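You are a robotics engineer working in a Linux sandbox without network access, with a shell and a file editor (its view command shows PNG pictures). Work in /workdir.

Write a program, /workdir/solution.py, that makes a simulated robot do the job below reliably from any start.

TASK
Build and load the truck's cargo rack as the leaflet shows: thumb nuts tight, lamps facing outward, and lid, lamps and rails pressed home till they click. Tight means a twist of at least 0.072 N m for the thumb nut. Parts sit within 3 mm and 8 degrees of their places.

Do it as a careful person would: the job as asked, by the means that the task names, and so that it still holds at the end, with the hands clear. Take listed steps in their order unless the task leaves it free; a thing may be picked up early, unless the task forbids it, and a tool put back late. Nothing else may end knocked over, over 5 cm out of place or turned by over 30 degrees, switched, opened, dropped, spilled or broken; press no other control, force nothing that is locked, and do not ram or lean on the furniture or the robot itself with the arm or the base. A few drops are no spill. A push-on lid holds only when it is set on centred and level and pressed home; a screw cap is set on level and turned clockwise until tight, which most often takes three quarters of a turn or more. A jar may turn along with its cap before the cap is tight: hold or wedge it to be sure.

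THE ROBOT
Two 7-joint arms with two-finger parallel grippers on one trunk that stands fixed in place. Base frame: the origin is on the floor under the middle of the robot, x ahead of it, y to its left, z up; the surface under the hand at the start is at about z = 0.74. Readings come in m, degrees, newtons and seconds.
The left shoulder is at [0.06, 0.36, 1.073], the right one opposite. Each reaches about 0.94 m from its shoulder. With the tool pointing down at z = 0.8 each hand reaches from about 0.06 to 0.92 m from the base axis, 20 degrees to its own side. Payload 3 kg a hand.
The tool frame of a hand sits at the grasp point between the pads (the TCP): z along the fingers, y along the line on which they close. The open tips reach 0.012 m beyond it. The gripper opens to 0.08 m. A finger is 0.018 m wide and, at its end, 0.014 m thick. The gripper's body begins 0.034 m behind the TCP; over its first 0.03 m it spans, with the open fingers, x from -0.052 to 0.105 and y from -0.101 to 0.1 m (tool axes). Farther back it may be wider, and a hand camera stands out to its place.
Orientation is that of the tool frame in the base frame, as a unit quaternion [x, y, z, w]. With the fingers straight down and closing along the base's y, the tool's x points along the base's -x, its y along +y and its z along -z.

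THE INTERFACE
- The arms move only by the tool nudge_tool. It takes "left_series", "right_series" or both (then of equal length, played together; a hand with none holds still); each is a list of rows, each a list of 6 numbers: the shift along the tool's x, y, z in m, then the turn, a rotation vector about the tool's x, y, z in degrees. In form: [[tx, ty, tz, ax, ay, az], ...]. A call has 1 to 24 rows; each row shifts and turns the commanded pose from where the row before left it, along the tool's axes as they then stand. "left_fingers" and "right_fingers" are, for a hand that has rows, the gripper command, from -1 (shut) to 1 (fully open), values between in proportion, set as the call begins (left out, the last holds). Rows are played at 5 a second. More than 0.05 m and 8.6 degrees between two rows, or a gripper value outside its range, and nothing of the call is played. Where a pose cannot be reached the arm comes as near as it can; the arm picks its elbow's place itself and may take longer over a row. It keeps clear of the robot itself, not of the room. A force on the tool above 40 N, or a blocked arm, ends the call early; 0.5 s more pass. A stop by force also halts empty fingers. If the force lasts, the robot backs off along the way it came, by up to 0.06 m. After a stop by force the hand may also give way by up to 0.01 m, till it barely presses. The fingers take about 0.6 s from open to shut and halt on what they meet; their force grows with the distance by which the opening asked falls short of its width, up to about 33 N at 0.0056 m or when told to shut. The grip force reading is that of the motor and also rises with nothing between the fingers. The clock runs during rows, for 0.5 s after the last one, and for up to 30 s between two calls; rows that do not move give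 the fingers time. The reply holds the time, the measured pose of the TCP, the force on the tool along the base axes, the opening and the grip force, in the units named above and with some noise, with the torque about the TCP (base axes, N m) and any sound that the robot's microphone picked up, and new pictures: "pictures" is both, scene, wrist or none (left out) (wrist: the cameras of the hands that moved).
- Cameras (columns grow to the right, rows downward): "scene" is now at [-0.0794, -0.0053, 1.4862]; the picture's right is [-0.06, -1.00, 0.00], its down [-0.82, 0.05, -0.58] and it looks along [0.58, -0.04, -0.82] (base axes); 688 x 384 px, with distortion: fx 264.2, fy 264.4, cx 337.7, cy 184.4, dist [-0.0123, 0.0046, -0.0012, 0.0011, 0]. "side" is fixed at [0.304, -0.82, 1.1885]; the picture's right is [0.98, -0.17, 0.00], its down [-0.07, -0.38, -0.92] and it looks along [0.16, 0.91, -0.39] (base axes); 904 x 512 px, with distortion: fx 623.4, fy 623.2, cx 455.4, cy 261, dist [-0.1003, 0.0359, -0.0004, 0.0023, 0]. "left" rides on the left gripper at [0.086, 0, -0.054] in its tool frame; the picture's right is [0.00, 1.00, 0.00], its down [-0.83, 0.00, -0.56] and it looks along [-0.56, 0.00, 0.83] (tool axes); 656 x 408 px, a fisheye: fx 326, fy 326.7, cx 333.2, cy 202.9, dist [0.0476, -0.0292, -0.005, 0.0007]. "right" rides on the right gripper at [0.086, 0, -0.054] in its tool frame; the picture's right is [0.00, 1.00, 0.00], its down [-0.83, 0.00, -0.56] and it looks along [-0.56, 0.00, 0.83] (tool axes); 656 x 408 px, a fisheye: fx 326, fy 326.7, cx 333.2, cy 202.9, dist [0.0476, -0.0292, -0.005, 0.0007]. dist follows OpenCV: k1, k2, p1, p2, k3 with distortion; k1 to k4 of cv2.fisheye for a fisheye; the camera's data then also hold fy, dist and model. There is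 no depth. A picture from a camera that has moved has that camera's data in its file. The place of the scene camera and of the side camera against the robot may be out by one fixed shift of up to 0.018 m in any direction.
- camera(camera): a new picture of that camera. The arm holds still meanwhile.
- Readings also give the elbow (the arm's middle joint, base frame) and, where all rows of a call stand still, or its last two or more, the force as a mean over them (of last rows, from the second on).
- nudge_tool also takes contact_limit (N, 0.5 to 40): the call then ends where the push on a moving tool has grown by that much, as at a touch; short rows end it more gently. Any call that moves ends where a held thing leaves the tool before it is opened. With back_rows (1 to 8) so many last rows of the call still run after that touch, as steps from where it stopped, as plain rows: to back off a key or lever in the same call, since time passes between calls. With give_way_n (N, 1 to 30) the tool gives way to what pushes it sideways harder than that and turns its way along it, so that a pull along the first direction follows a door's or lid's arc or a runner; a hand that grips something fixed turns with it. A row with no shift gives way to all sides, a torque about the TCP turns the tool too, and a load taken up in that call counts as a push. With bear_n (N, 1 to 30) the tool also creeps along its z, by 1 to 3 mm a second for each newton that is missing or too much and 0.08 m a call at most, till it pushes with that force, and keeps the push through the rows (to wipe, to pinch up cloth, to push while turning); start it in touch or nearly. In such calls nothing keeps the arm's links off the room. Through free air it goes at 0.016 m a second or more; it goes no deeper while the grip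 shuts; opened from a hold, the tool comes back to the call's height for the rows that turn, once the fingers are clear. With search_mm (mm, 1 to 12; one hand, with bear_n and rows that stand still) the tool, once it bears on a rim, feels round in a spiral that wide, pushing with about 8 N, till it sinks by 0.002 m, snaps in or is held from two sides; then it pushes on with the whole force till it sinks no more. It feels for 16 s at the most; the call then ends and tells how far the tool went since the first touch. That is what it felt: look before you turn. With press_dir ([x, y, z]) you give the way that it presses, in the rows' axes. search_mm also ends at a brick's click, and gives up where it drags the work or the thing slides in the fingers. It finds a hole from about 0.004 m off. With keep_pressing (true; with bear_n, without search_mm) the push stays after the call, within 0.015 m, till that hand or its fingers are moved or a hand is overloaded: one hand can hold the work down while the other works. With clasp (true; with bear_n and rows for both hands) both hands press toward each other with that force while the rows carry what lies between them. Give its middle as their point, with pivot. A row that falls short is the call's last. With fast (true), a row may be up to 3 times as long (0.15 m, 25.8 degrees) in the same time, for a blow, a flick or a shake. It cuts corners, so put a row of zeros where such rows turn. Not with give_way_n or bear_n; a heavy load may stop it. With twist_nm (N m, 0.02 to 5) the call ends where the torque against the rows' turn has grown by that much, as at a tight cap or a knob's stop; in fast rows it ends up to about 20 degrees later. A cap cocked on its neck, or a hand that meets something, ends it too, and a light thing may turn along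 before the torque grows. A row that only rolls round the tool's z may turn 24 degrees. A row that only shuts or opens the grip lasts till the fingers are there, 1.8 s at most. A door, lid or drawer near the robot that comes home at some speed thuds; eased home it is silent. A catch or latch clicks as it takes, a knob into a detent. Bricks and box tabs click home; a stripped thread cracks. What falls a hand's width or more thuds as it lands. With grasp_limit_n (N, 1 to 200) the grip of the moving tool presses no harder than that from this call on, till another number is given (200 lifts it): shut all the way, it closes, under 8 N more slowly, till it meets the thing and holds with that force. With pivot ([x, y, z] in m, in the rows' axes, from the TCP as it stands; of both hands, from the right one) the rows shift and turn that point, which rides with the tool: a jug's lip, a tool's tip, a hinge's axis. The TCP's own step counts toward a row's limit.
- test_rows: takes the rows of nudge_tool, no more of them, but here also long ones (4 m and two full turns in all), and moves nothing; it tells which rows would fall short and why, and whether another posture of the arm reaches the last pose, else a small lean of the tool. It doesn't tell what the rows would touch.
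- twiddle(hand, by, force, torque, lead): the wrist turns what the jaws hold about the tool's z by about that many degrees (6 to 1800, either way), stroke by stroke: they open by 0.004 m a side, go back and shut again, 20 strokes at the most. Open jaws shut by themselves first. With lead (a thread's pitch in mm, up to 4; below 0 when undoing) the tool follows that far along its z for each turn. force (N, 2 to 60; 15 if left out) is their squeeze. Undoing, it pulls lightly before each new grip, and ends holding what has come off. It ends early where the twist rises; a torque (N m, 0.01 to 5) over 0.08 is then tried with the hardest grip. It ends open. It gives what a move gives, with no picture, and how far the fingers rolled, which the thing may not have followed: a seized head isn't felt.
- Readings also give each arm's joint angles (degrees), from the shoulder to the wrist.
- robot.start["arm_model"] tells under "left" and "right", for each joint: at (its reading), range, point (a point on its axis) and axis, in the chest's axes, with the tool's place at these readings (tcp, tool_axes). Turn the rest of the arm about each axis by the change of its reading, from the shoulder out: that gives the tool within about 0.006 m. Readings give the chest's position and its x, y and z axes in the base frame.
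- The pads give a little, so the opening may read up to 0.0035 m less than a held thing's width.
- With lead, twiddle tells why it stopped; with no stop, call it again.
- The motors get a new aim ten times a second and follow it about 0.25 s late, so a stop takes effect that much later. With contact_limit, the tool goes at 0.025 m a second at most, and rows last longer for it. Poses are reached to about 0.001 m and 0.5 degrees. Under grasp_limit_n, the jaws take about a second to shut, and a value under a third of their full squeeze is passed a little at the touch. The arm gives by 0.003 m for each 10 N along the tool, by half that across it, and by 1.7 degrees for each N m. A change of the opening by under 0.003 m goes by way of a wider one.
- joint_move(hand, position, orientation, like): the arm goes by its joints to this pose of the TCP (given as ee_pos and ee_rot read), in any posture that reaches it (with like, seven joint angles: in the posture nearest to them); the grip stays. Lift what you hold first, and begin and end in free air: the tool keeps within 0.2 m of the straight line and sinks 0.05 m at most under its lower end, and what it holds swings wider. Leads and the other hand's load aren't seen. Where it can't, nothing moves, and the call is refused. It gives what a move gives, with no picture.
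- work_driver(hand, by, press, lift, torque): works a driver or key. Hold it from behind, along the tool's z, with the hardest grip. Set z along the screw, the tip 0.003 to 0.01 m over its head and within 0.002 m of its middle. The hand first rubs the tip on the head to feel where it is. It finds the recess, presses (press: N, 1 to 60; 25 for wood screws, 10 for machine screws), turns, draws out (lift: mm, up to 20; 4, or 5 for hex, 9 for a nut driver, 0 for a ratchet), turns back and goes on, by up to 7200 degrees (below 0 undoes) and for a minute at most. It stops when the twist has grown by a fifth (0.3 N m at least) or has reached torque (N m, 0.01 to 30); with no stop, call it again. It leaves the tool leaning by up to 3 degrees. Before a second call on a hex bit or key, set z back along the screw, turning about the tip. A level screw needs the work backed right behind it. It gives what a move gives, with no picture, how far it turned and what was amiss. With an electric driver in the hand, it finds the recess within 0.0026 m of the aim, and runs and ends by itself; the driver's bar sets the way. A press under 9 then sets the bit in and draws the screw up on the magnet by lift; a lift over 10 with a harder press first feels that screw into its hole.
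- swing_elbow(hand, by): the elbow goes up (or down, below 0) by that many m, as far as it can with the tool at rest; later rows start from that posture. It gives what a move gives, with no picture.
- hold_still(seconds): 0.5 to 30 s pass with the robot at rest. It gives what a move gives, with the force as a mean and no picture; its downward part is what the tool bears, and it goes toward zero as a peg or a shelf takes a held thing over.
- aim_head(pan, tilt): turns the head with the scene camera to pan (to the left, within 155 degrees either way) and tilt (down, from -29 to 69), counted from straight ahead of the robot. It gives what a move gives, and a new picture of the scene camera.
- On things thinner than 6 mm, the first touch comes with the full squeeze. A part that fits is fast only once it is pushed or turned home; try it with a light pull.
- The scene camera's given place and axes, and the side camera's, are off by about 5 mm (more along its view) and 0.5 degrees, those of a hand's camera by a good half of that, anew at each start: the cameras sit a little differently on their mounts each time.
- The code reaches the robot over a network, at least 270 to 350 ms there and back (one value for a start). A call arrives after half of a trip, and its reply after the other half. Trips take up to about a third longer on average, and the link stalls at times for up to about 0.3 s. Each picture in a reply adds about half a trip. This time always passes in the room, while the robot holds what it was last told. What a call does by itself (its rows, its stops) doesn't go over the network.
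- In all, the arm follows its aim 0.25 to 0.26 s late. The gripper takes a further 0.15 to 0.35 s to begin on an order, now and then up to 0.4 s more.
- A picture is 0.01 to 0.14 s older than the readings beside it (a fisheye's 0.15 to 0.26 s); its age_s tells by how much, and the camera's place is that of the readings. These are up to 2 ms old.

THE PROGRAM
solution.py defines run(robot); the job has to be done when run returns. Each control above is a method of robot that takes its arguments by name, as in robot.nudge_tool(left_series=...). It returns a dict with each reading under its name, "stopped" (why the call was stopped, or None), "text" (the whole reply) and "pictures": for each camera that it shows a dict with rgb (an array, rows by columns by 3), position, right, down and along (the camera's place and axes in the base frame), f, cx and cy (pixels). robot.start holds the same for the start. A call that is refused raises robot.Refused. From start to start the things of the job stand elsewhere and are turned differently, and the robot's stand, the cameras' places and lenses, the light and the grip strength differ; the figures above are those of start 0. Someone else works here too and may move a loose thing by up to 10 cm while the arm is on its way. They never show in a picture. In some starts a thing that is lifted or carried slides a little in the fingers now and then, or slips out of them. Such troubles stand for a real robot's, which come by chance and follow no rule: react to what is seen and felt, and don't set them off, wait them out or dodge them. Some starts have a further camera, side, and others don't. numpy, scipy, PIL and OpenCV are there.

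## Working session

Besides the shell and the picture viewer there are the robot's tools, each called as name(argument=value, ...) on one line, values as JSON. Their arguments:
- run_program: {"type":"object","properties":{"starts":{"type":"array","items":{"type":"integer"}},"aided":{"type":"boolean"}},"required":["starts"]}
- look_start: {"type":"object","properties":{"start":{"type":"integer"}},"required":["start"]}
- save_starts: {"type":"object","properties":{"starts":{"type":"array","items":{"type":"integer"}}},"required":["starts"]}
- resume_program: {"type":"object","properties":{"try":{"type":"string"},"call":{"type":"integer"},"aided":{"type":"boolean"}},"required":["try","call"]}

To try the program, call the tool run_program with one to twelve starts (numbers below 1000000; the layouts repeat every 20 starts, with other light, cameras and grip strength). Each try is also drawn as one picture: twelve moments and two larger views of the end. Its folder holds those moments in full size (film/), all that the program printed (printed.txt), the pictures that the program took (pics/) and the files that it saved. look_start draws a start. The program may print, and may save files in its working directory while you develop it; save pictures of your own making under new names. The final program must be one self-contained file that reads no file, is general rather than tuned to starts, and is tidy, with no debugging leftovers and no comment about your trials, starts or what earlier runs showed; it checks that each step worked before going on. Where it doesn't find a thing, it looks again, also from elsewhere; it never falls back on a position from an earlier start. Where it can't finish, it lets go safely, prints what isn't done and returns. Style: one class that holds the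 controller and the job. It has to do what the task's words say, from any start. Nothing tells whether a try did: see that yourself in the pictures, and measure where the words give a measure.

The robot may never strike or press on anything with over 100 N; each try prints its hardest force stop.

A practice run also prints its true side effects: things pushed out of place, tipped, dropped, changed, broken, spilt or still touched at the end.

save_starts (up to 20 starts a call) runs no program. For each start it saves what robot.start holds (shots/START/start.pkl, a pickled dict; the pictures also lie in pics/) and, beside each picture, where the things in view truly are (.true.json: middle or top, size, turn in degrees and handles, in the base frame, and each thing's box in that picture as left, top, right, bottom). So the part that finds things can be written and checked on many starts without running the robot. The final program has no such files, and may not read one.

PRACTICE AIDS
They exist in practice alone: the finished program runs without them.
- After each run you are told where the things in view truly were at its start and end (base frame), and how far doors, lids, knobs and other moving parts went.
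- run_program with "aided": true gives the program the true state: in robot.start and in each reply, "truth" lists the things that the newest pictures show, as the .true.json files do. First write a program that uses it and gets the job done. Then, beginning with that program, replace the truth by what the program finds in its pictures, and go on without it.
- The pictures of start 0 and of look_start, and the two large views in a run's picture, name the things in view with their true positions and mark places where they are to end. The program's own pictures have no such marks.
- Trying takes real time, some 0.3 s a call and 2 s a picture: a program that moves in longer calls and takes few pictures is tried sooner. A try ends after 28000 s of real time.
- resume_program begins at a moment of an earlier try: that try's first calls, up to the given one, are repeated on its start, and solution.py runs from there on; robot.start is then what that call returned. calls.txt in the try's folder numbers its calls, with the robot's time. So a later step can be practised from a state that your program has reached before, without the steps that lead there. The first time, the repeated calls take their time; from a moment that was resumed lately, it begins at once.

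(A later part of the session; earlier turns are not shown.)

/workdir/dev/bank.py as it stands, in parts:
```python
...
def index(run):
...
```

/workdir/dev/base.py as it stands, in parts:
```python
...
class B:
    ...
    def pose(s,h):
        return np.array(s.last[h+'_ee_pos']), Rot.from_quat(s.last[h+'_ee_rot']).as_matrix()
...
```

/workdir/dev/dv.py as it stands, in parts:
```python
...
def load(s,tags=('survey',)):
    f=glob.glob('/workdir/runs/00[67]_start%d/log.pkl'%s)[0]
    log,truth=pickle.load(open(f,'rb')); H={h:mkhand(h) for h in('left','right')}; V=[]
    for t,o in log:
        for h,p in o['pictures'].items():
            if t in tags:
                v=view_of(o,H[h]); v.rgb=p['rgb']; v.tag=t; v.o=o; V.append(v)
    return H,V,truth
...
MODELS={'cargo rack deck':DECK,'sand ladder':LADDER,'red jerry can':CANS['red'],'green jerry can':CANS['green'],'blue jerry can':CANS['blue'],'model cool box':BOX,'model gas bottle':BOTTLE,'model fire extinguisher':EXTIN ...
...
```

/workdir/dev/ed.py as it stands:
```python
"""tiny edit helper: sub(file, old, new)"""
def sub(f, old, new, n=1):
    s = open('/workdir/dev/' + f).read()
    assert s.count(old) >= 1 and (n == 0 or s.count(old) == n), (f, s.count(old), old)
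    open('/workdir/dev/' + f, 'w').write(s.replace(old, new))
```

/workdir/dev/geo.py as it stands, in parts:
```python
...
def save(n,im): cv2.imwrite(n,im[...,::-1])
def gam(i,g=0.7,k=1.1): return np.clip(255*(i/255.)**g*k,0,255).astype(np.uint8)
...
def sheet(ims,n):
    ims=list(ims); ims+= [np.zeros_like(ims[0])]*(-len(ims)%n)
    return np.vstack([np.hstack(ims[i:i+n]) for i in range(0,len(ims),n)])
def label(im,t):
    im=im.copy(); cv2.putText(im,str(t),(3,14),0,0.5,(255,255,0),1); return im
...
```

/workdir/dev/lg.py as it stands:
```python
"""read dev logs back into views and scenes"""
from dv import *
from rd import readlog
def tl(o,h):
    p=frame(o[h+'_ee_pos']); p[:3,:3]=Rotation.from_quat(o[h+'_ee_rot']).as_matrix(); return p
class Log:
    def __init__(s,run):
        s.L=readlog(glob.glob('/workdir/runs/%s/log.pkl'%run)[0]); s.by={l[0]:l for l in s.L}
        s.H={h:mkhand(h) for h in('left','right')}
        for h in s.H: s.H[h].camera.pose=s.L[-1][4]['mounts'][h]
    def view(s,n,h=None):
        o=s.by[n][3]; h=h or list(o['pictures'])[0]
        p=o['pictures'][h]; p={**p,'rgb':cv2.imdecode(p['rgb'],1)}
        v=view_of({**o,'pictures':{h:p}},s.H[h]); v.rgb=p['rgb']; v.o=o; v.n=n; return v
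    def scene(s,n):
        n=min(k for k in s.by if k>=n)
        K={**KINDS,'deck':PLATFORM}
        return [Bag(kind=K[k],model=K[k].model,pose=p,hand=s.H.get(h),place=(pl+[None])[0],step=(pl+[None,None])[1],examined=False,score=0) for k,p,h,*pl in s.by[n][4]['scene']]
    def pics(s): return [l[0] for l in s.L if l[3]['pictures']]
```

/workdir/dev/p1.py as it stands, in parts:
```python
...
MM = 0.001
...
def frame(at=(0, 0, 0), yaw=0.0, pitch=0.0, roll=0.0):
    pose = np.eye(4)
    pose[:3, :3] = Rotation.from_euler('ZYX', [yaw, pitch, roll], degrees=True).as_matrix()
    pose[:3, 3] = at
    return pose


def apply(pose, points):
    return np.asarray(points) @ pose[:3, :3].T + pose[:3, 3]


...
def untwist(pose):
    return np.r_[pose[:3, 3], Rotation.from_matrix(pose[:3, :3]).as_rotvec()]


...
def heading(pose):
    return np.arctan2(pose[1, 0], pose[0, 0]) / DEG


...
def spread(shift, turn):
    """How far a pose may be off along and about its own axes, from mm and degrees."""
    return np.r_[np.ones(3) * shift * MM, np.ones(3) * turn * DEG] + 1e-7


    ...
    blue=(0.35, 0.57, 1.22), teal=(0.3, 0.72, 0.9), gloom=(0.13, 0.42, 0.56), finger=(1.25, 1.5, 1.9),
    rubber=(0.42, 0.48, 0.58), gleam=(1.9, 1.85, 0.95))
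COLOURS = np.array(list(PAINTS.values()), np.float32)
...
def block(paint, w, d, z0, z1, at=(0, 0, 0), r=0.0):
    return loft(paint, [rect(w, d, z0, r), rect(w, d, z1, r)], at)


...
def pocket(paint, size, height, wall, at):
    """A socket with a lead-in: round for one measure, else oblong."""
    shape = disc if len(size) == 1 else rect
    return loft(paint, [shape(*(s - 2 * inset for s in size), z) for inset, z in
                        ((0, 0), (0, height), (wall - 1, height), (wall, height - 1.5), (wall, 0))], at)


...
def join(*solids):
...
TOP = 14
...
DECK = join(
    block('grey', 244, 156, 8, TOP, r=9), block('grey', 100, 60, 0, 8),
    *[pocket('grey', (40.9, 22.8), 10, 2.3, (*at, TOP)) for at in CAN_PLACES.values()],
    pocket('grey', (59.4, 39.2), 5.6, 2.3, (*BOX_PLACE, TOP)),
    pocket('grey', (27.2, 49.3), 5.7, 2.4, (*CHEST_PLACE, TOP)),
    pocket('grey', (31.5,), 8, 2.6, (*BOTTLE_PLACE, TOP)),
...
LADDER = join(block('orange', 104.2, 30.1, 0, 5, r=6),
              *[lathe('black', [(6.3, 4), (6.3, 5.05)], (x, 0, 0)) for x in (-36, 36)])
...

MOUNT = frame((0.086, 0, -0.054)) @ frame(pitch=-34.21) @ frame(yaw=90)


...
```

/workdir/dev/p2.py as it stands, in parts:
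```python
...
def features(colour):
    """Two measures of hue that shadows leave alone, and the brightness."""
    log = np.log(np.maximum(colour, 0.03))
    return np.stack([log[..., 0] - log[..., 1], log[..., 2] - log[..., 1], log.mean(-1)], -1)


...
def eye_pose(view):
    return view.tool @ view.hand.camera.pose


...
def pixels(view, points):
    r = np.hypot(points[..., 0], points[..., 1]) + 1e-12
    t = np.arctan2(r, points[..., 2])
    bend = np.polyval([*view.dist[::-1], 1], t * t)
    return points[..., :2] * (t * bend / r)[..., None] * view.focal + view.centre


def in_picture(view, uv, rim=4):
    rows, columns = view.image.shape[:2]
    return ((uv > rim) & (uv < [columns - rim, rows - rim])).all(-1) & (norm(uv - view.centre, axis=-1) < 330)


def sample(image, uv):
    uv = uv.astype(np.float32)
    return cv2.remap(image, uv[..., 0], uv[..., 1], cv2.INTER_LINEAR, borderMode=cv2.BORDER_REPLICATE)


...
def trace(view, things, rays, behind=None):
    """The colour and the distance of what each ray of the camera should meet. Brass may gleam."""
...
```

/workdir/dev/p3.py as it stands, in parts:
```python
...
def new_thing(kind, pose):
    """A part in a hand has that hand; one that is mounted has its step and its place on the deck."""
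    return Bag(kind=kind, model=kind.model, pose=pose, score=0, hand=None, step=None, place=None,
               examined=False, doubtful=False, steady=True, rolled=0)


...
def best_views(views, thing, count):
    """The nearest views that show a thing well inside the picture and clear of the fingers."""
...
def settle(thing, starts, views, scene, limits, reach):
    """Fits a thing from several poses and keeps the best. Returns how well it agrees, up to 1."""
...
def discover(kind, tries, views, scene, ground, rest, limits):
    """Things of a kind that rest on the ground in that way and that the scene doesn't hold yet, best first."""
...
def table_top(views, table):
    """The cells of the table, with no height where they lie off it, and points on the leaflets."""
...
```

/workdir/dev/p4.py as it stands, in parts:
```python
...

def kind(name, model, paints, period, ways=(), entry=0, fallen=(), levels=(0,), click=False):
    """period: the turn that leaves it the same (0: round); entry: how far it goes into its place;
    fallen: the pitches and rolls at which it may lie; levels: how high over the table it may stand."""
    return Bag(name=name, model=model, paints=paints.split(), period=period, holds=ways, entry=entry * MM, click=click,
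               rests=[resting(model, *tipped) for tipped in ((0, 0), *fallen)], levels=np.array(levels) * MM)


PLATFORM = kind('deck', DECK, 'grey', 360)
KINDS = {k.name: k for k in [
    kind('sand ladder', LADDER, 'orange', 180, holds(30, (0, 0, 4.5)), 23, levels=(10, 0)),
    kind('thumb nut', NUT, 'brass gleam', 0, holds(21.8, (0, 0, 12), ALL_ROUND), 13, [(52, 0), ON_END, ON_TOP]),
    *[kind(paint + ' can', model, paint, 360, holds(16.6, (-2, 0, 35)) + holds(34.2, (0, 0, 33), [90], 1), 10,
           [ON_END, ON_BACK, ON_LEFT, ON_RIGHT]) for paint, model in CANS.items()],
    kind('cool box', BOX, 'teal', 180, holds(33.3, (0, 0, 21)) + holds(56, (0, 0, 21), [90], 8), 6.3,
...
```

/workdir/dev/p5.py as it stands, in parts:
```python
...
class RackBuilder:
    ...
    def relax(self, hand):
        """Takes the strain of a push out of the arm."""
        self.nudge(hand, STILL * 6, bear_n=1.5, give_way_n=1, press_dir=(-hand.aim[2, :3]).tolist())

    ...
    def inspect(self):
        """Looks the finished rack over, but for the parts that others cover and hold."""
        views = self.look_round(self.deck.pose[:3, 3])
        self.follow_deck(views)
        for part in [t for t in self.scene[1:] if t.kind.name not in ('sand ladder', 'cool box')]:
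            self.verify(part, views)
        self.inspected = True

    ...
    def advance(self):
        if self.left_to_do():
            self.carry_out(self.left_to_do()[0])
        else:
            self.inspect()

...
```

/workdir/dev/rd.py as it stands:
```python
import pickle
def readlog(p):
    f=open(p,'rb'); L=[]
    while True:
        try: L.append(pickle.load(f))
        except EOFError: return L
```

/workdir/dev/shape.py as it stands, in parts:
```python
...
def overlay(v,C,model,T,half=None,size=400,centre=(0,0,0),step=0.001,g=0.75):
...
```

```bash
cd /workdir
ls -la v/q9.png
```

```text
-rw-r--r-- 1 agent agent 1486273 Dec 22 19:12 v/q9.png
```

View /workdir/v/q9.png

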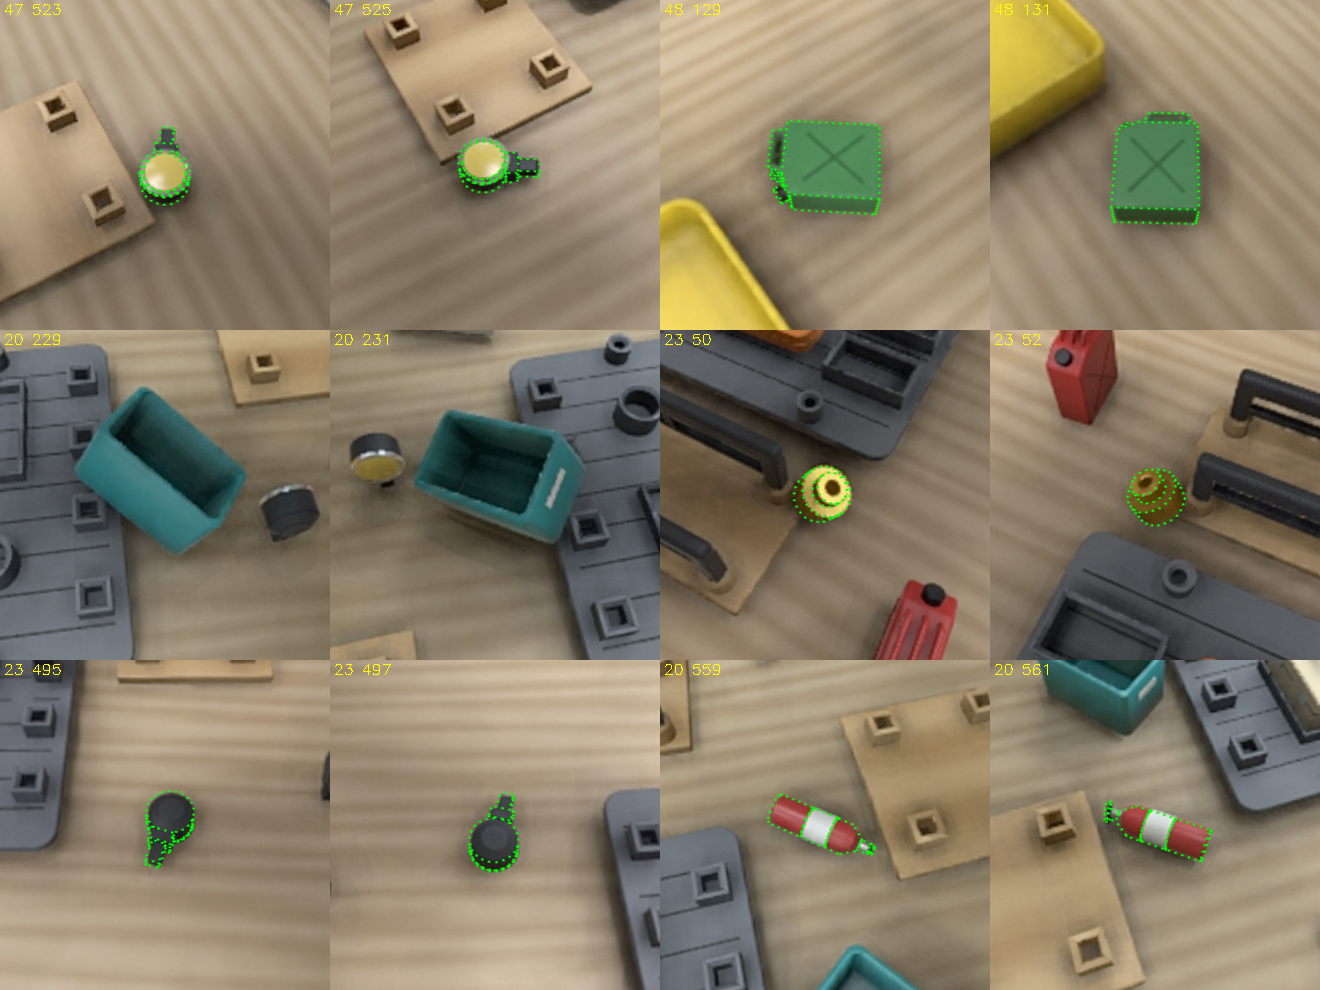

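```bash
cd /workdir/dev; ls ../shots | tr '\n' ' '; ls ../shots/3 ../shots/3/pics; cat > q10.py <<'E'
from dv import *
ims=[]
for k in range(20):
    st=pickle.load(open('/workdir/shots/%d/start.pkl'%k,'rb')); p=st['pictures']['scene']
    ims.append(label(cv2.resize(gam(p['rgb'])[20:250,150:530],None,fx=1,fy=1),str(k)))
save('../v/q10.png',sheet(ims,4))
E
python3 q10.py
```

```text
0 1 10 11 12 13 14 15 16 17 18 19 2 3 4 5 6 7 8 9 ../shots/3:
pics
start.pkl

../shots/3/pics:
000_left.json
000_left.png
000_left.true.json
000_right.json
000_right.png
000_right.true.json
000_scene.json
000_scene.png
000_scene.true.json
000_side.json
000_side.png
000_side.true.json
```

View /workdir/v/q10.png

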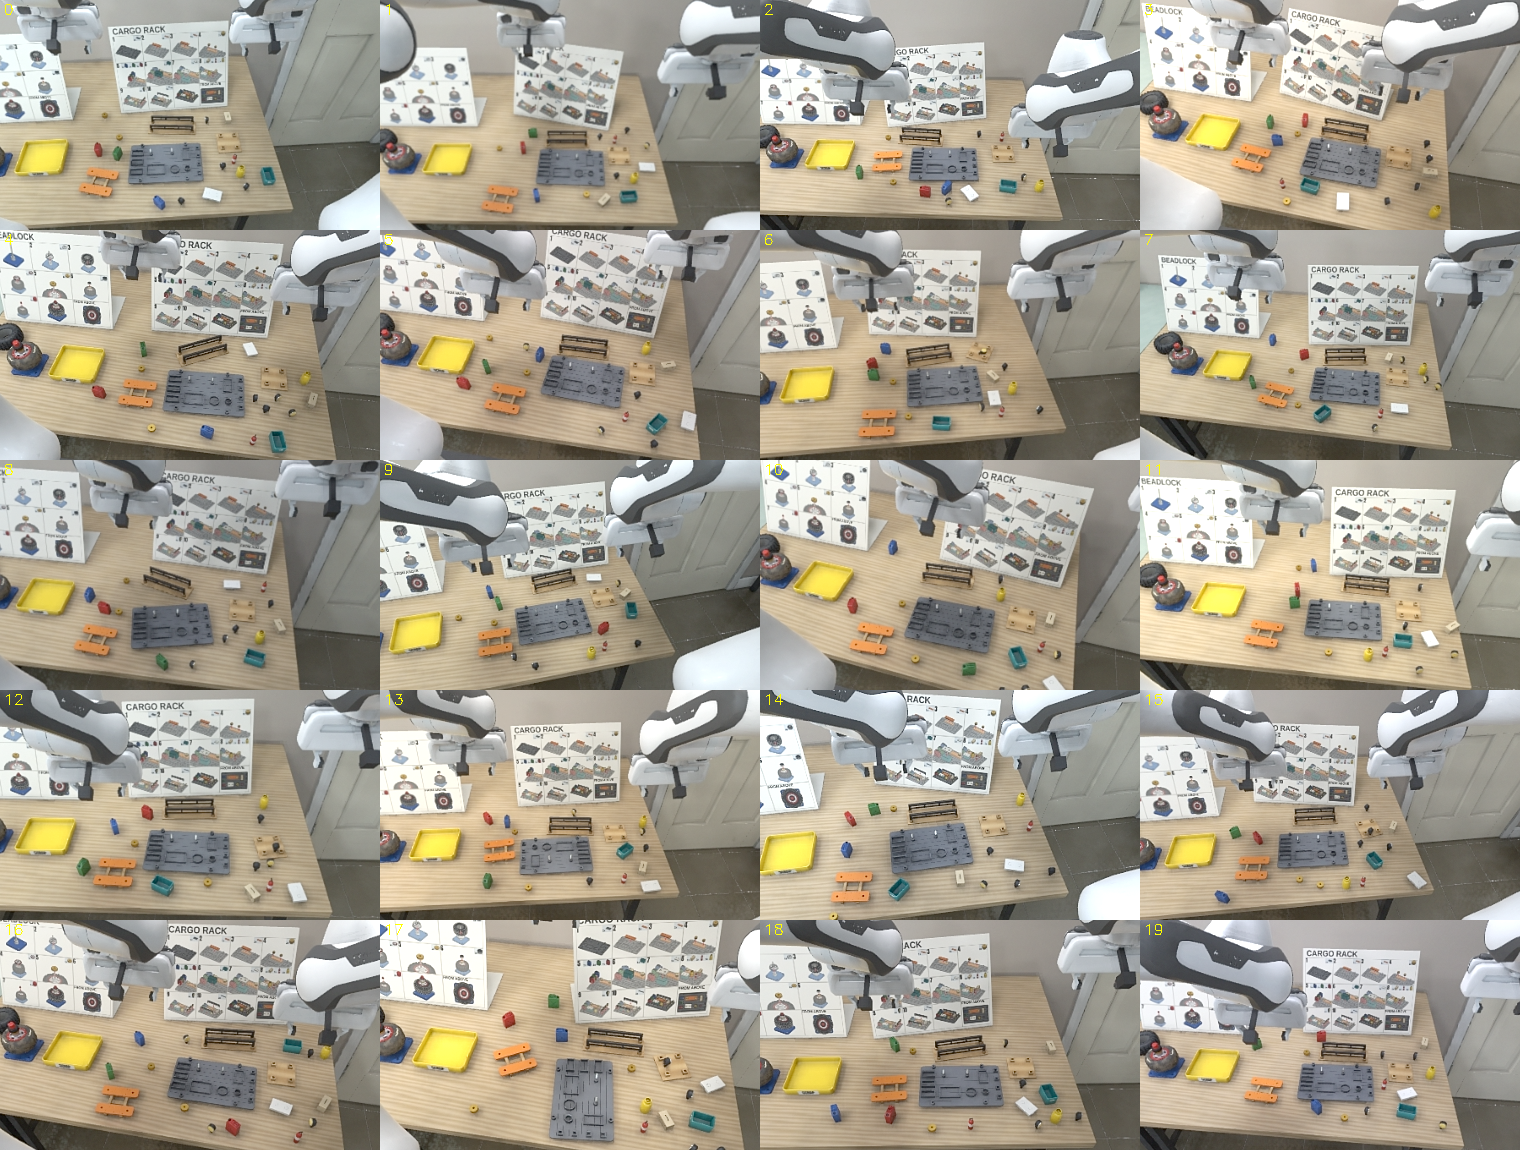

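```bash
cd /workdir/dev; cat > q11.py <<'E'
from lg import *
def ortho(v,pose,half,size=440):
    s=(np.arange(size)-size/2+.5)*2*half/size
    P=np.stack([*np.meshgrid(s,-s),np.zeros((size,size))],-1)
    m=pixels(v,apply(inv(eye_pose(v))@pose,P)).astype(np.float32)
    im=gam(cv2.remap(v.rgb,m[...,0],m[...,1],cv2.INTER_CUBIC),0.8)
    for k in np.arange(-0.1,0.101,0.01):
        u=int(round(k*size/2/half+size/2))
        if 0<=u<size: im[u,::8]=(0,255,255) if abs(k)>1e-6 else (255,0,0); im[::8,u]=(0,255,255) if abs(k)>1e-6 else (255,0,0)
    return im
L=Log('017_start47'); ims=[]
sc0=L.scene(8); table=sc0[0].pose[2,3]
lad=[t for t in sc0 if t.kind.name=='sand ladder']; c=frame((lad[0].pose[:3,3]+lad[1].pose[:3,3])/2,heading(lad[0].pose)); print([inv(c)[:3]@t.pose[:,3]*1000 for t in lad])
V=[L.view(n,h) for n in range(261,267) if n in L.pics() for h in L.by[n][3]['pictures']]+[L.view(n,h) for n in range(240,250) if n in L.pics() for h in L.by[n][3]['pictures']]
t=Bag(pose=c,model=LADDER,hand=None)
for v in best_views(V,t,2): ims.append(label(ortho(v,c,0.07),'ladder holder z10'))
W=[L.view(n) for n in L.pics() if 20<n<26]
ims.append(label(ortho(W[0],c,0.07),'z10'))
c=frame((0.72,-0.21,table+0.006),0)
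for n in (523,524,525): ims.append(label(ortho(L.view(n),c,0.07),'lamp holder z6'))
save('../v/q11.png',sheet(ims,3))
E
python3 q11.py
```

```text
[array([ -0.08, -31.06,   0.  ]), array([ 0.08, 31.06,  0.  ])]Traceback (most recent call last):
  File "/workdir/dev/q11.py", line 20, in <module>
    for n in (523,524,525): ims.append(label(ortho(L.view(n),c,0.07),'lamp holder z6'))
                                                   ~~~~~~^^^
  File "/workdir/dev/lg.py", line 12, in view
    o=s.by[n][3]; h=h or list(o['pictures'])[0]
                         ~~~~~~~~~~~~~~~~~~~^^^
IndexError: list index out of range
```

```bash
cd /workdir/dev; sed -i 's/for n in (523,524,525):/for n in [n for n in L.pics() if 521<n<527]:/' q11.py; python3 q11.py
```

```text
[array([ -0.08, -31.06,   0.  ]), array([ 0.08, 31.06,  0.  ])]
```

View /workdir/v/q11.png

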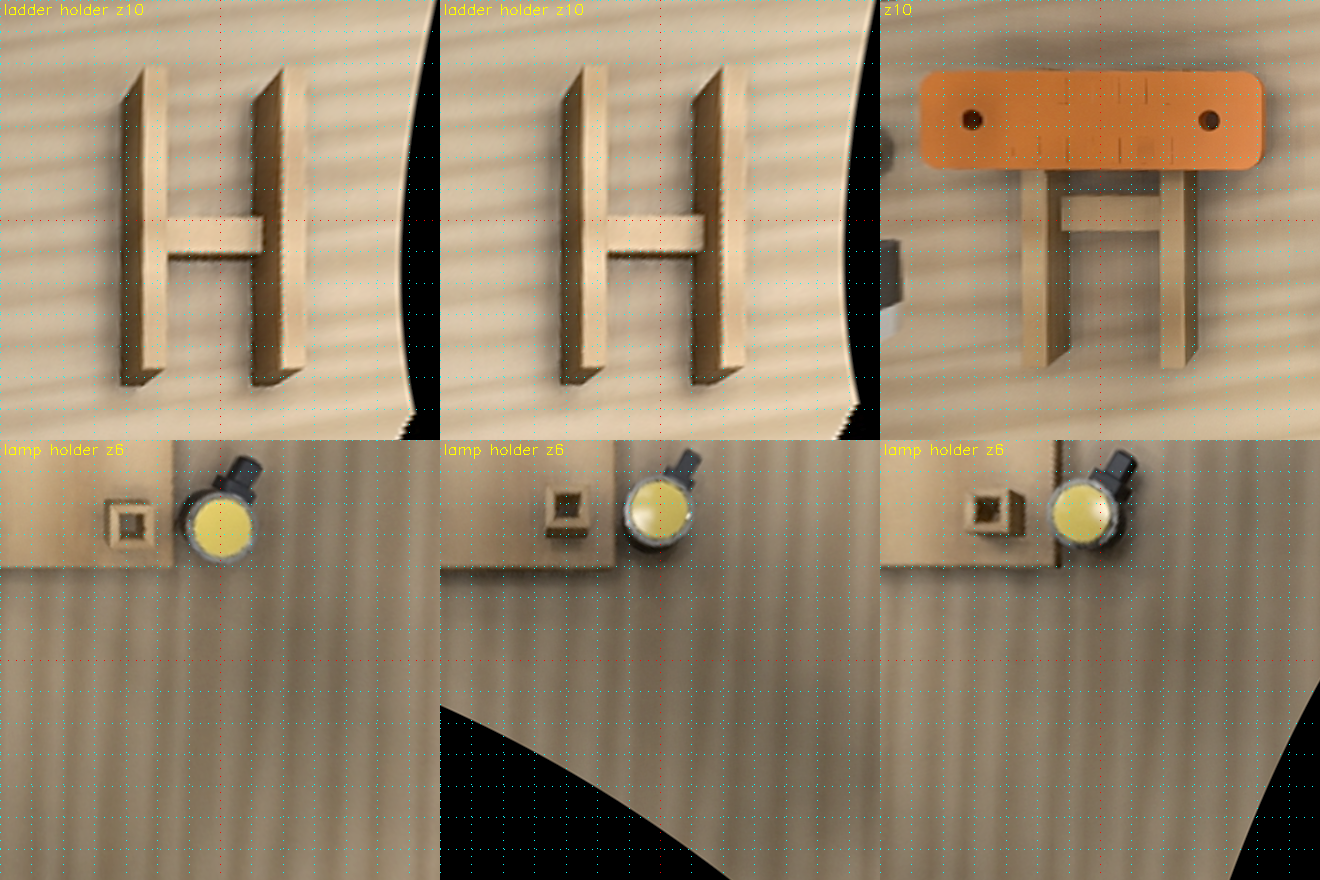

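```bash
cd /workdir/dev; python3 - <<'E'
s=open('q11.py').read(); s=s[:s.index("lad=[t")]+'''
for n in [n for n in L.pics() if 521<n<527][:2]:
    v=L.view(n)
    for z in (5,14.5): ims.append(label(ortho(v,frame((0.665,-0.14,table+z*MM),0),0.06),'z%g'%z))
    print(sample(v.image,pixels(v,apply(inv(eye_pose(v)),np.array([[[0.665,-0.14,table+0.005],[0.68,-0.13,table+0.005]]])))))
V=[L.view(n,h) for n in range(1,7) for h in('left','right')]
for v in V:
    uv=pixels(v,apply(inv(eye_pose(v)),np.array([[[0.665,-0.14,table+0.005],[0.68,-0.13,table+0.005],[0.65,-0.15,table+0.005]]])))
    if in_picture(v,uv).all(): c=sample(v.image,uv)[0].mean(0); print(c,features(c))
for k in (0,2): ims.append(label(ortho(V[k],frame((0.58,0.55,table+0.025),0),0.12),'tray z25'))
save('../v/q11.png',sheet(ims,3))
'''
open('q11b.py','w').write(s)
E
python3 q11b.py
```

```text
[[[1.08 1.06 1.02]
  [1.04 0.99 0.93]]]
[[[1.12 1.1  1.06]
  [1.07 1.03 0.98]]]
[1.23 1.13 0.95] [ 0.08 -0.17  0.1 ]
[1.23 1.16 1.03] [ 0.05 -0.12  0.13]
[1.1  1.02 0.87] [ 0.08 -0.16 -0.01]
[1.15 1.08 0.98] [ 0.06 -0.1   0.07]
[1.15 1.07 0.91] [ 0.07 -0.16  0.04]
[1.13 1.07 0.93] [ 0.06 -0.13  0.04]
[0.3  0.36 0.45] [-0.16  0.24 -1.01]
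[2.43 2.08 1.66] [ 0.15 -0.23  0.71]
[1.21 1.13 0.97] [ 0.07 -0.15  0.09]
[1.19 1.12 1.  ] [ 0.06 -0.11  0.1 ]
[1.23 1.14 1.  ] [ 0.07 -0.14  0.11]
[1.18 1.14 1.05] [ 0.04 -0.08  0.11]
```

View /workdir/v/q11.png

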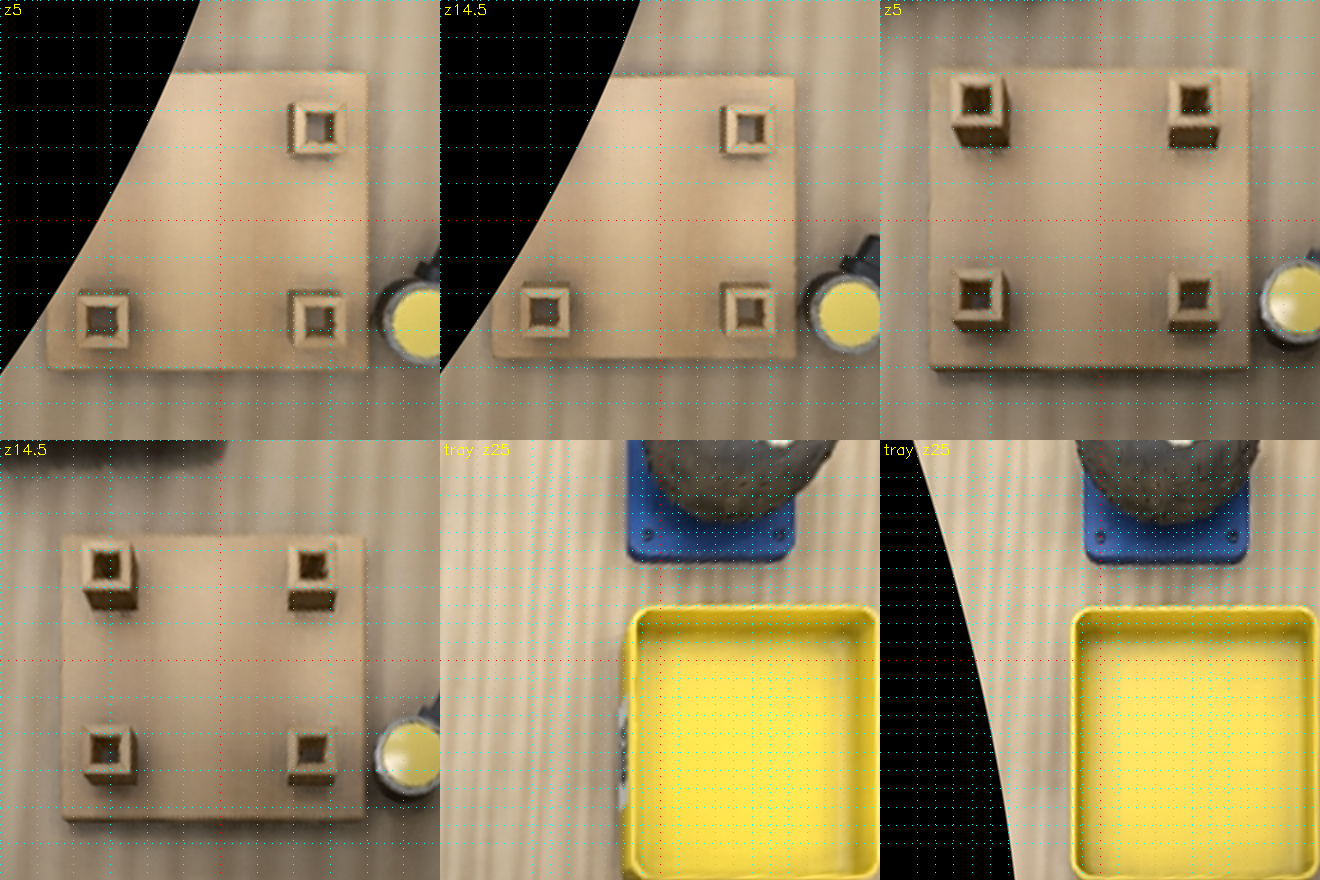

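```bash
cd /workdir/dev; cat > e9.py <<'E'
from ed import sub
sub('p1.py',"gleam=(1.9, 1.85, 0.95))","gleam=(1.9, 1.85, 0.95), beech=(1.18, 1.1, 0.95))")
sub('p1.py',"""
MOUNT = frame(""","""LADDER_HOLDER = join(*[block('beech', 8, 96, 0, 10, (x, 0, 0)) for x in (-22, 22)], block('beech', 36, 12, 0, 4))
RAIL_HOLDER = join(block('beech', 168, 62, 0, 5),
                   *[pocket('beech', (12.6,), 9.8, 2.9, (x, y, 5)) for x, y in product((-75, 75), (-22, 22))])
LAMP_HOLDER = join(block('beech', 87, 81, 0, 5),
                   *[pocket('beech', (12.8, 12.8), 9.5, 2.7, (x, y, 5)) for x, y in product((-28, 28), (-25, 25))])

MOUNT = frame(""")
E
python3 e9.py; cat > q12.py <<'E'
from lg import *
K=kind('lamp holder',LAMP_HOLDER,'beech',180)
ims=[]
for run in sorted(glob.glob('/workdir/runs/01[467]_start*')):
    name=run.split('/')[-1]; L=Log(name); V=[L.view(n,h) for n in range(1,7) for h in('left','right')]
    sc=L.scene(8); table=sc[0].pose[2,3]; cells,_=table_top(V,table); t0=time.time()
    for nm,M in(('sand ladder',LADDER_HOLDER),('rail',RAIL_HOLDER)):
        a,b=[t.pose for t in sc if t.kind.name==nm]
        h=new_thing(kind('h',M,'beech',180),frame(np.r_[(a+b)[:2,3]/2,table],heading(a))); p=h.pose
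        s=settle(h,[p],best_views(V,h,4),sc,spread((2,2,0),(0,0,2)),4); sc.append(h); print('  %.2f'%s,(untwist(inv(p)@h.pose)/spread(1,1))[[0,1,5]],end='')
    t0=time.time(); F=discover(K,3,V,sc,cells,K.rests[0],spread((5,5,1),(0,0,15)))
    print(name,[(round(float(t.score),2),np.round(t.pose[:3,3]*1000).tolist()) for t in F],'%.1fs'%(time.time()-t0))
    if F: ims.append(label(overlay(best_views(V,F[0],1)[0],F[:1],half=0.075,size=250,scene=sc,step=0.004),name[-2:]))
save('../v/q12.png',sheet(ims,6))
E
python3 q12.py
```

```text
  0.41 [ 0.61 -0.26 -0.35]  0.21 [-0.59 -0.35  0.06]014_start30 [(0.55, [512.0, -40.0, 739.0])] 2.4s
  0.33 [-0.28  0.11 -0.27]  0.34 [-0.23  0.54  0.15]014_start31 [(0.55, [608.0, -190.0, 740.0])] 2.5s
  0.40 [-0.24 -0.11 -0.18]  0.39 [-0.09 -0.08  0.03]014_start32 [(0.44, [611.0, -218.0, 740.0])] 2.9s
  0.41 [0.2  0.21 0.02]  0.39 [ 0.56 -0.71  0.05]014_start33 [(0.57, [660.0, -239.0, 740.0])] 2.5s
  0.39 [ 0.08 -0.08  0.2 ]  0.24 [-0.19 -0.22  0.16]014_start34 [(0.61, [512.0, -240.0, 741.0])] 2.4s
  0.44 [ 0.09 -0.08 -0.08]  0.39 [-0.1  -0.37 -0.03]014_start35 [(0.51, [635.0, -243.0, 740.0])] 2.6s
  0.39 [-0.1   0.08  0.16]  0.37 [-0.12 -1.09 -0.03]016_start46 [(0.58, [690.0, -193.0, 741.0])] 2.6s
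  0.42 [ 0.11 -0.27  0.13]  0.26 [-0.38 -0.4   0.11]016_start50 [(0.56, [512.0, -40.0, 740.0])] 2.6s
  0.37 [-0.05 -0.03 -0.32]  0.37 [-0.11 -0.83  0.23]016_start51 [(0.51, [612.0, -191.0, 740.0])] 2.5s
  0.39 [-0.02 -0.09  0.32]  0.19 [ 0.02 -0.06  0.03]016_start54 [(0.6, [512.0, -240.0, 741.0])] 2.5s
  0.36 [-0.04  0.13 -0.1 ]  0.41 [-0.51 -0.42  0.02]016_start56 [(0.62, [612.0, -141.0, 740.0])] 2.5s
  0.41 [-0.08 -0.13  0.02]  0.37 [0.03 0.07 0.26]016_start57 [(0.58, [526.0, -184.0, 740.0])] 2.5s
  0.43 [ 0.27 -0.47  0.  ]  0.30 [-0.07 -1.11 -0.06]016_start58 [(0.44, [612.0, -240.0, 740.0])] 2.5s
  0.40 [ 0.12 -0.44 -0.05]  0.36 [-0.44 -0.81 -0.06]016_start59 [(0.56, [662.0, -190.0, 740.0])] 2.6s
  0.32 [-0.25  0.3   0.17]  0.22 [-0.83 -0.59  0.17]017_start20 [(0.58, [512.0, -191.0, 740.0])] 2.5s
  0.40 [-0.08  0.12 -0.16]  0.35 [-1.06 -0.42  0.03]017_start21 [(0.63, [512.0, -190.0, 740.0])] 2.7s
  0.37 [-0.11  0.05 -0.06]  0.38 [-0.21 -0.18 -0.13]017_start22 [(0.58, [662.0, -190.0, 741.0])] 2.8s
  0.40 [-0.01  0.05  0.27]  0.22 [ 0.13 -0.09  0.01]017_start23 [(0.57, [512.0, -90.0, 740.0])] 2.4s
  0.42 [-0.2  -0.09  0.25]  0.41 [-0.19 -0.54 -0.02]017_start47 [(0.63, [662.0, -140.0, 741.0])] 2.4s
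  0.38 [0.27 0.14 0.15]  0.27 [-0.14 -0.55  0.09]017_start48 [(0.55, [562.0, -90.0, 740.0])] 2.3s
```

```bash
cd /workdir/dev; cat > e9.py <<'E'
from ed import sub
sub('p4.py',"""PLATFORM = kind('deck', DECK, 'grey', 360)
""","""PLATFORM = kind('deck', DECK, 'grey', 360, floor=TOP)
HOLDERS = {name: kind('holder', model, 'beech', 180, floor=floor) for name, model, floor in
           (('sand ladder', LADDER_HOLDER, 10), ('rail', RAIL_HOLDER, 5), ('lamp', LAMP_HOLDER, 5))}
""")
sub('p4.py',"levels=(0,), click=False):","levels=(0,), click=False, floor=0):")
sub('p4.py',"levels=np.array(levels) * MM)","levels=np.array(levels) * MM,\n               floor=floor * MM)")
E
python3 e9.py; cat > tset.py <<'E'
"""collect examine events into /tmp/ex_*.pkl"""
from lg import *
import re
def holders(L):
    V=[L.view(n,h) for n in range(1,7) for h in('left','right')]; sc=L.scene(8); table=sc[0].pose[2,3]; cells,_=table_top(V,table); out=[]
    for nm in('sand ladder','rail'):
        a,b=[t.pose for t in sc if t.kind.name==nm]; out.append((nm,frame(np.r_[(a+b)[:2,3]/2,table],heading(a))))
    K=HOLDERS['lamp']; p=discover(K,3,V,sc,cells,K.rests[0],spread((5,5,0),(0,0,15)))[0].pose
    return out+[('lamp',p)],cells
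for run in [r for a in sys.argv[1:] for r in sorted(glob.glob('/workdir/runs/'+a))]:
    name=run.split('/')[-1]; L=Log(name); lines=open(run+'/trace.txt').read().split('\n'); seen=[]; H,cells=holders(L); n=0
    for l in lines:
        if l[:1].isdigit(): n=int(l.split()[0])
        if '## examine' in l:
            kind_=l.split('examine ')[1].split(' [')[0]; pt=np.array([float(x) for x in l.split('[')[1].split(']')[0].split()])
            if any(k==kind_ and norm(p[:2]-pt[:2])<0.02 for k,p in seen): continue
            seen.append((kind_,pt)); ns=[m for m in L.pics() if m<=n][-3:]
            if n-ns[0]>6: continue
            V=[L.view(m) for m in ns]; tr=[t for m in ns for t in L.by[m][3].get('truth',[])]
            tr=[t for t in tr if MODELS.get(t['name']) is KINDS[kind_].model and norm(np.array(t['centre'][:2])-pt[:2])<0.08]
            tr=min(tr,key=lambda t:norm(np.array(t['centre'][:2])-pt[:2])) if tr else None
            for v in V: del v.o
            sc=[(k,p,pl,st) for k,p,h,pl,st in L.by[n][4]['scene']]
            pickle.dump(dict(kind=kind_,point=pt,views=V,scene=sc,holders=H,cells=cells,truth=tr,line=l),open('/tmp/ex_%s_%03d.pkl'%(name,n),'wb'))
            print(name,n,kind_,tr and (tr['centre'],tr['foot_top_z']),l.split(']',1)[1][:45])
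E
python3 tset.py '017*' '016*' | cut -c1-170; du -sh /tmp/ex_* | tail -1; df -h /tmp /workdir | tail -2
```

```text
017_start20 42 sand ladder ([0.318, 0.047, 0.742], [0.74, 0.745])  [0.763 318 46.5 743 0.00 -0.00 1]
017_start20 55 blue can ([0.281, 0.059, 0.764], [0.74, 0.788])  [0.59 281 59.1 764 0.00 -0.01 1] [0.261 280 
017_start20 68 lamp ([0.282, -0.009, 0.757], [0.74, 0.774])  [0.556 283 -9.05 757 0.01 -0.00 1]
017_start20 210 cool box ([0.453, -0.308, 0.755], [0.74, 0.77])  [0.496 454 -309 755 0.00 -0.02 1] [0.492 454
017_start20 231 cool box ([0.423, -0.105, 0.768], [0.74, 0.796])  [0.218 423 -105 759 0.09 0.06 0.994] [0.199 
017_start20 234 cool box None  [0.251 424 -106 756 -0.243 0.00 -0.97]
017_start20 238 cool box None  [0.00 471 27.9 738 0.07 0.432 -0.899] [-0.17
017_start20 337 lid ([0.402, 0.068, 0.762], [0.755, 0.77])  [0.652 402 68 763 0.00 -0.01 1] [0.568 402 6
017_start20 351 lid ([0.496, 0.267, 0.747], [0.74, 0.755])  [0.728 496 267 747 -0.00 0.00 1] [0.648 496 
017_start20 371 lid ([0.473, 0.216, 0.747], [0.74, 0.755])  [0.746 473 216 747 0.00 0.00 1] [0.665 473 2
017_start20 561 extinguisher ([0.498, -0.125, 0.747], [0.737, 0.756])  [0.521 498 -125 746 -0.937 0.349 -0.03]
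017_start20 565 lamp ([0.349, -0.17, 0.748], [0.732, 0.764])  [0.58 348 -170 748 0.07 -0.93 0.362] [0.515 
017_start20 680 lamp None  [0.556 613 -121 757 0.00 0.00 1]
017_start21 29 sand ladder ([0.351, 0.226, 0.752], [0.75, 0.755])  [0.597 351 226 752 0.00 -0.01 1]
017_start21 88 thumb nut ([0.533, 0.24, 0.748], [0.74, 0.756])  [0.616 533 240 748 -0.00 -0.00 1] [0.594 533
017_start21 146 red can ([0.394, 0.131, 0.758], [0.74, 0.776])  [0.364 394 131 758 0.00 0.91 0.414] [0.261 3
017_start21 162 red can ([0.532, 0.178, 0.764], [0.74, 0.788])  [0.468 532 178 756 0.01 -0.01 -1] [0.373 532
017_start21 175 red can ([0.536, 0.271, 0.758], [0.74, 0.775])  [0.601 537 271 757 -1 0.01 0.01] [0.473 537 
017_start21 253 tool chest ([0.427, -0.099, 0.769], [0.754, 0.785])  [0.577 427 -100 768 -0.623 0.01 -0.782] [0.3
017_start21 289 tool chest ([0.538, 0.274, 0.751], [0.74, 0.762])  [0.55 538 274 753 -0.03 -0.00 1] [0.544 538 
017_start21 347 lamp ([0.411, -0.166, 0.757], [0.74, 0.774])  [0.556 412 -165 757 0.01 -0.00 1]
017_start21 408 lamp ([0.596, -0.119, 0.757], [0.74, 0.774])  [0.564 597 -119 756 0.01 -0.00 1] [0.374 601
017_start22 41 sand ladder ([0.637, 0.242, 0.752], [0.75, 0.755])  [0.698 636 242 752 0.00 0.00 1]
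017_start22 84 thumb nut ([0.721, 0.228, 0.748], [0.74, 0.756])  [0.529 721 228 748 -0.02 -0.02 -1] [0.465 72
017_start22 116 thumb nut None  [0.558 510 204 748 0.00 -0.03 -1] [0.492 510
017_start22 613 blue can None  [0.399 538 62.1 766 0.02 -0.955 -0.295] [0.3
017_start22 631 blue can None  [0.559 735 255 748 0.01 1 -0.01] [0.469 735 
017_start22 647 blue can None  [0.582 483 16.8 764 0.01 0.00 1] [0.402 481 
017_start22 709 cool box None  [0.226 542 -25.5 760 -0.166 -0.353 -0.921] [
017_start22 715 cool box None  [0.36 539 -28.4 777 0.01 0.06 0.998] [-0.115
017_start22 731 cool box None  [0.468 543 324 755 0.00 0.00 1] [0.464 543 3
017_start22 793 extinguisher None  [0.535 740 -193 764 -0.00 0.00 1]
017_start22 850 lamp None  [0.558 758 -314 747 1 -0.02 -0.01] [0.283 75
017_start22 889 lamp None  [0.551 495 -306 747 1 0.02 0.00] [0.279 495 
017_start23 52 thumb nut ([0.552, 0.198, 0.752], [0.739, 0.765])  [0.535 552 198 752 -0.432 0.02 -0.902] [0.45
017_start23 80 red can ([0.535, 0.264, 0.764], [0.74, 0.788])  [0.64 535 264 763 -0.00 -0.00 1] [0.292 536 
017_start23 215 green can ([0.423, 0.129, 0.767], [0.754, 0.78])  [0.376 422 129 766 0.01 0.981 0.194] [0.288 
017_start23 260 green can ([0.486, 0.321, 0.764], [0.74, 0.788])  [0.564 486 321 763 0.02 0.00 1] [0.298 485 3
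017_start23 280 green can ([0.524, 0.242, 0.748], [0.74, 0.757])  [0.42 524 242 748 -0.04 -0.999 -0.04] [0.398
017_start23 285 red can ([0.555, 0.279, 0.764], [0.74, 0.788])  [0.521 554 279 764 0.00 0.00 1] [0.24 551 28
017_start23 376 lid ([0.339, 0.072, 0.747], [0.74, 0.755])  [0.727 339 72.3 747 0.00 -0.00 1] [0.643 339
017_start23 439 gas bottle ([0.323, -0.201, 0.763], [0.74, 0.787])  [0.449 323 -201 763 -0.01 0.00 1] [0.37 323 
017_start23 497 lamp ([0.379, -0.074, 0.746], [0.74, 0.753])  [0.536 379 -73.6 746 -0.999 -0.04 -0.01] [0.
017_start23 628 rail None  [0.352 557 104 764 0.00 0.02 1] [0.223 556 6
017_start23 656 rail None  [0.437 601 103 765 0.00 0.01 1] [0.204 600 6
017_start47 41 sand ladder ([0.561, 0.073, 0.766], [0.763, 0.769])  [0.61 561 72.5 767 0.01 -0.00 1] [0.422 620 
017_start47 56 sand ladder ([0.431, -0.07, 0.753], [0.74, 0.766])  [0.637 431 -69.9 753 0.205 0.01 0.979]
017_start47 82 extinguisher ([0.473, -0.08, 0.763], [0.74, 0.786])  [0.536 473 -79.8 764 0.01 -0.00 1]
017_start47 98 lamp ([0.407, -0.034, 0.748], [0.732, 0.764])  [0.422 403 -31 744 0.09 0.194 0.977] [0.372 
017_start47 160 thumb nut ([0.549, 0.212, 0.748], [0.74, 0.756])  [0.636 549 211 749 -0.01 0.02 1] [0.625 549 
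017_start47 193 blue can ([0.791, 0.37, 0.764], [0.74, 0.788])  [0.622 792 370 763 0.01 -0.01 1] [0.286 791 
017_start47 251 cool box None  [0.179 617 41.4 744 -0.04 0.259 0.965] [-0.1
017_start47 254 cool box None  [0.09 614 52 740 -0.202 0.656 0.727] [-0.08 
017_start47 377 extinguisher ([0.493, -0.058, 0.753], [0.739, 0.767])  [0.549 493 -57.6 753 -0.938 0.228 0.263] [-0
017_start47 392 extinguisher ([0.551, 0.379, 0.763], [0.74, 0.786])  [0.562 551 379 764 -0.00 -0.00 1]
017_start47 432 lamp ([0.556, 0.373, 0.748], [0.732, 0.764])  [0.525 556 373 749 0.07 0.929 0.363] [0.295 
017_start47 467 lamp ([0.721, -0.16, 0.746], [0.74, 0.753])  [0.504 721 -160 747 1 -0.01 0.00] [0.207 722
017_start48 52 thumb nut ([0.491, 0.183, 0.783], [0.775, 0.791])  [0.426 491 183 783 0.01 -0.01 1] [0.315 489 
017_start48 97 green can ([0.437, 0.096, 0.771], [0.763, 0.78])  [0.348 436 95.2 772 -0.01 -0.995 0.103] [0.2
017_start48 112 green can ([0.581, 0.433, 0.748], [0.74, 0.757])  [0.548 581 432 748 -0.02 1 -0.01] [0.465 581
017_start48 131 green can ([0.581, 0.433, 0.748], [0.74, 0.757])  [0.493 581 432 748 -0.02 1 -0.01] [0.489 581
017_start48 236 lid ([0.432, 0.151, 0.787], [0.779, 0.794])  [0.688 432 151 787 0.00 0.01 1] [0.31 427 16
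017_start48 286 gas bottle ([0.449, -0.141, 0.763], [0.74, 0.787])  [0.468 450 -142 763 -0.01 -0.00 1] [0.368 45
017_start48 343 lamp ([0.508, 0.022, 0.771], [0.754, 0.788])  [0.447 473 -10.1 757 -0.01 0.00 1] [0.444 47
016_start46 10 lamp None  [0.532 680 -199 754 1 -0.01 0.03]
016_start46 218 lid ([0.497, -0.226, 0.747], [0.74, 0.755])  [0.697 496 -226 748 -0.00 0.02 1] [0.599 496
016_start46 232 gas bottle ([0.424, 0.074, 0.763], [0.74, 0.787])  [0.493 424 74.1 764 0.00 -0.00 1] [0.367 424
016_start46 325 lamp None  [0.56 403 -331 758 0.01 -0.01 1]
016_start50 104 thumb nut ([0.289, 0.219, 0.748], [0.74, 0.756])  [0.484 290 219 749 -0.01 0.00 1] [0.469 289 
016_start51 183 blue can ([0.781, 0.215, 0.764], [0.74, 0.788])  [0.573 781 215 764 0.00 -0.01 1] [0.335 778 
016_start54 10 thumb nut None  [0.221 425 469 747 -0.08 0.00 -0.997] [0.201
016_start54 13 thumb nut None  [0.102 564 20.4 751 0.361 0.932 -0.02] [-0.2
016_start54 16 thumb nut None  [0 414 -94.8 737 -0.678 -0.694 0.242] [-0.32
016_start54 19 thumb nut None  [0.226 430 345 740 0.269 0.373 -0.888] [0.22
016_start54 22 thumb nut None  [0.152 476 388 784 -0.05 -0.136 -0.989]
016_start54 60 thumb nut ([0.625, 0.082, 0.748], [0.74, 0.756])  [0.608 625 82.1 748 -0.02 0.01 1] [0.55 625 
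016_start54 65 thumb nut ([0.254, 0.252, 0.748], [0.74, 0.756])  [0.434 254 252 748 0.01 -0.02 1] [0.432 254 
016_start54 256 tool chest ([0.309, -0.094, 0.751], [0.74, 0.762])  [0.5 308 -93.8 754 -0.00 -0.00 1] [0.476 308
016_start57 105 thumb nut ([0.305, 0.317, 0.748], [0.74, 0.756])  [0.45 305 317 749 -0.01 0.01 1] [0.44 305 31
016_start57 215 red can ([0.392, 0.185, 0.748], [0.74, 0.757])  [0.655 392 185 749 -0.00 -1 -0.00] [0.56 393
016_start57 243 red can ([0.305, 0.317, 0.764], [0.74, 0.788])  [0.586 305 317 763 0.01 -0.00 1] [0.387 300 
016_start59 310 rail None  [0.379 710 11 765 0.00 -0.01 1] [0.362 710 6
14M	/tmp/ex_017_start48_343.pkl
/dev/vda        252G  6.1G   76G   8% /
/dev/vda        252G  6.1G   76G   8% /
```

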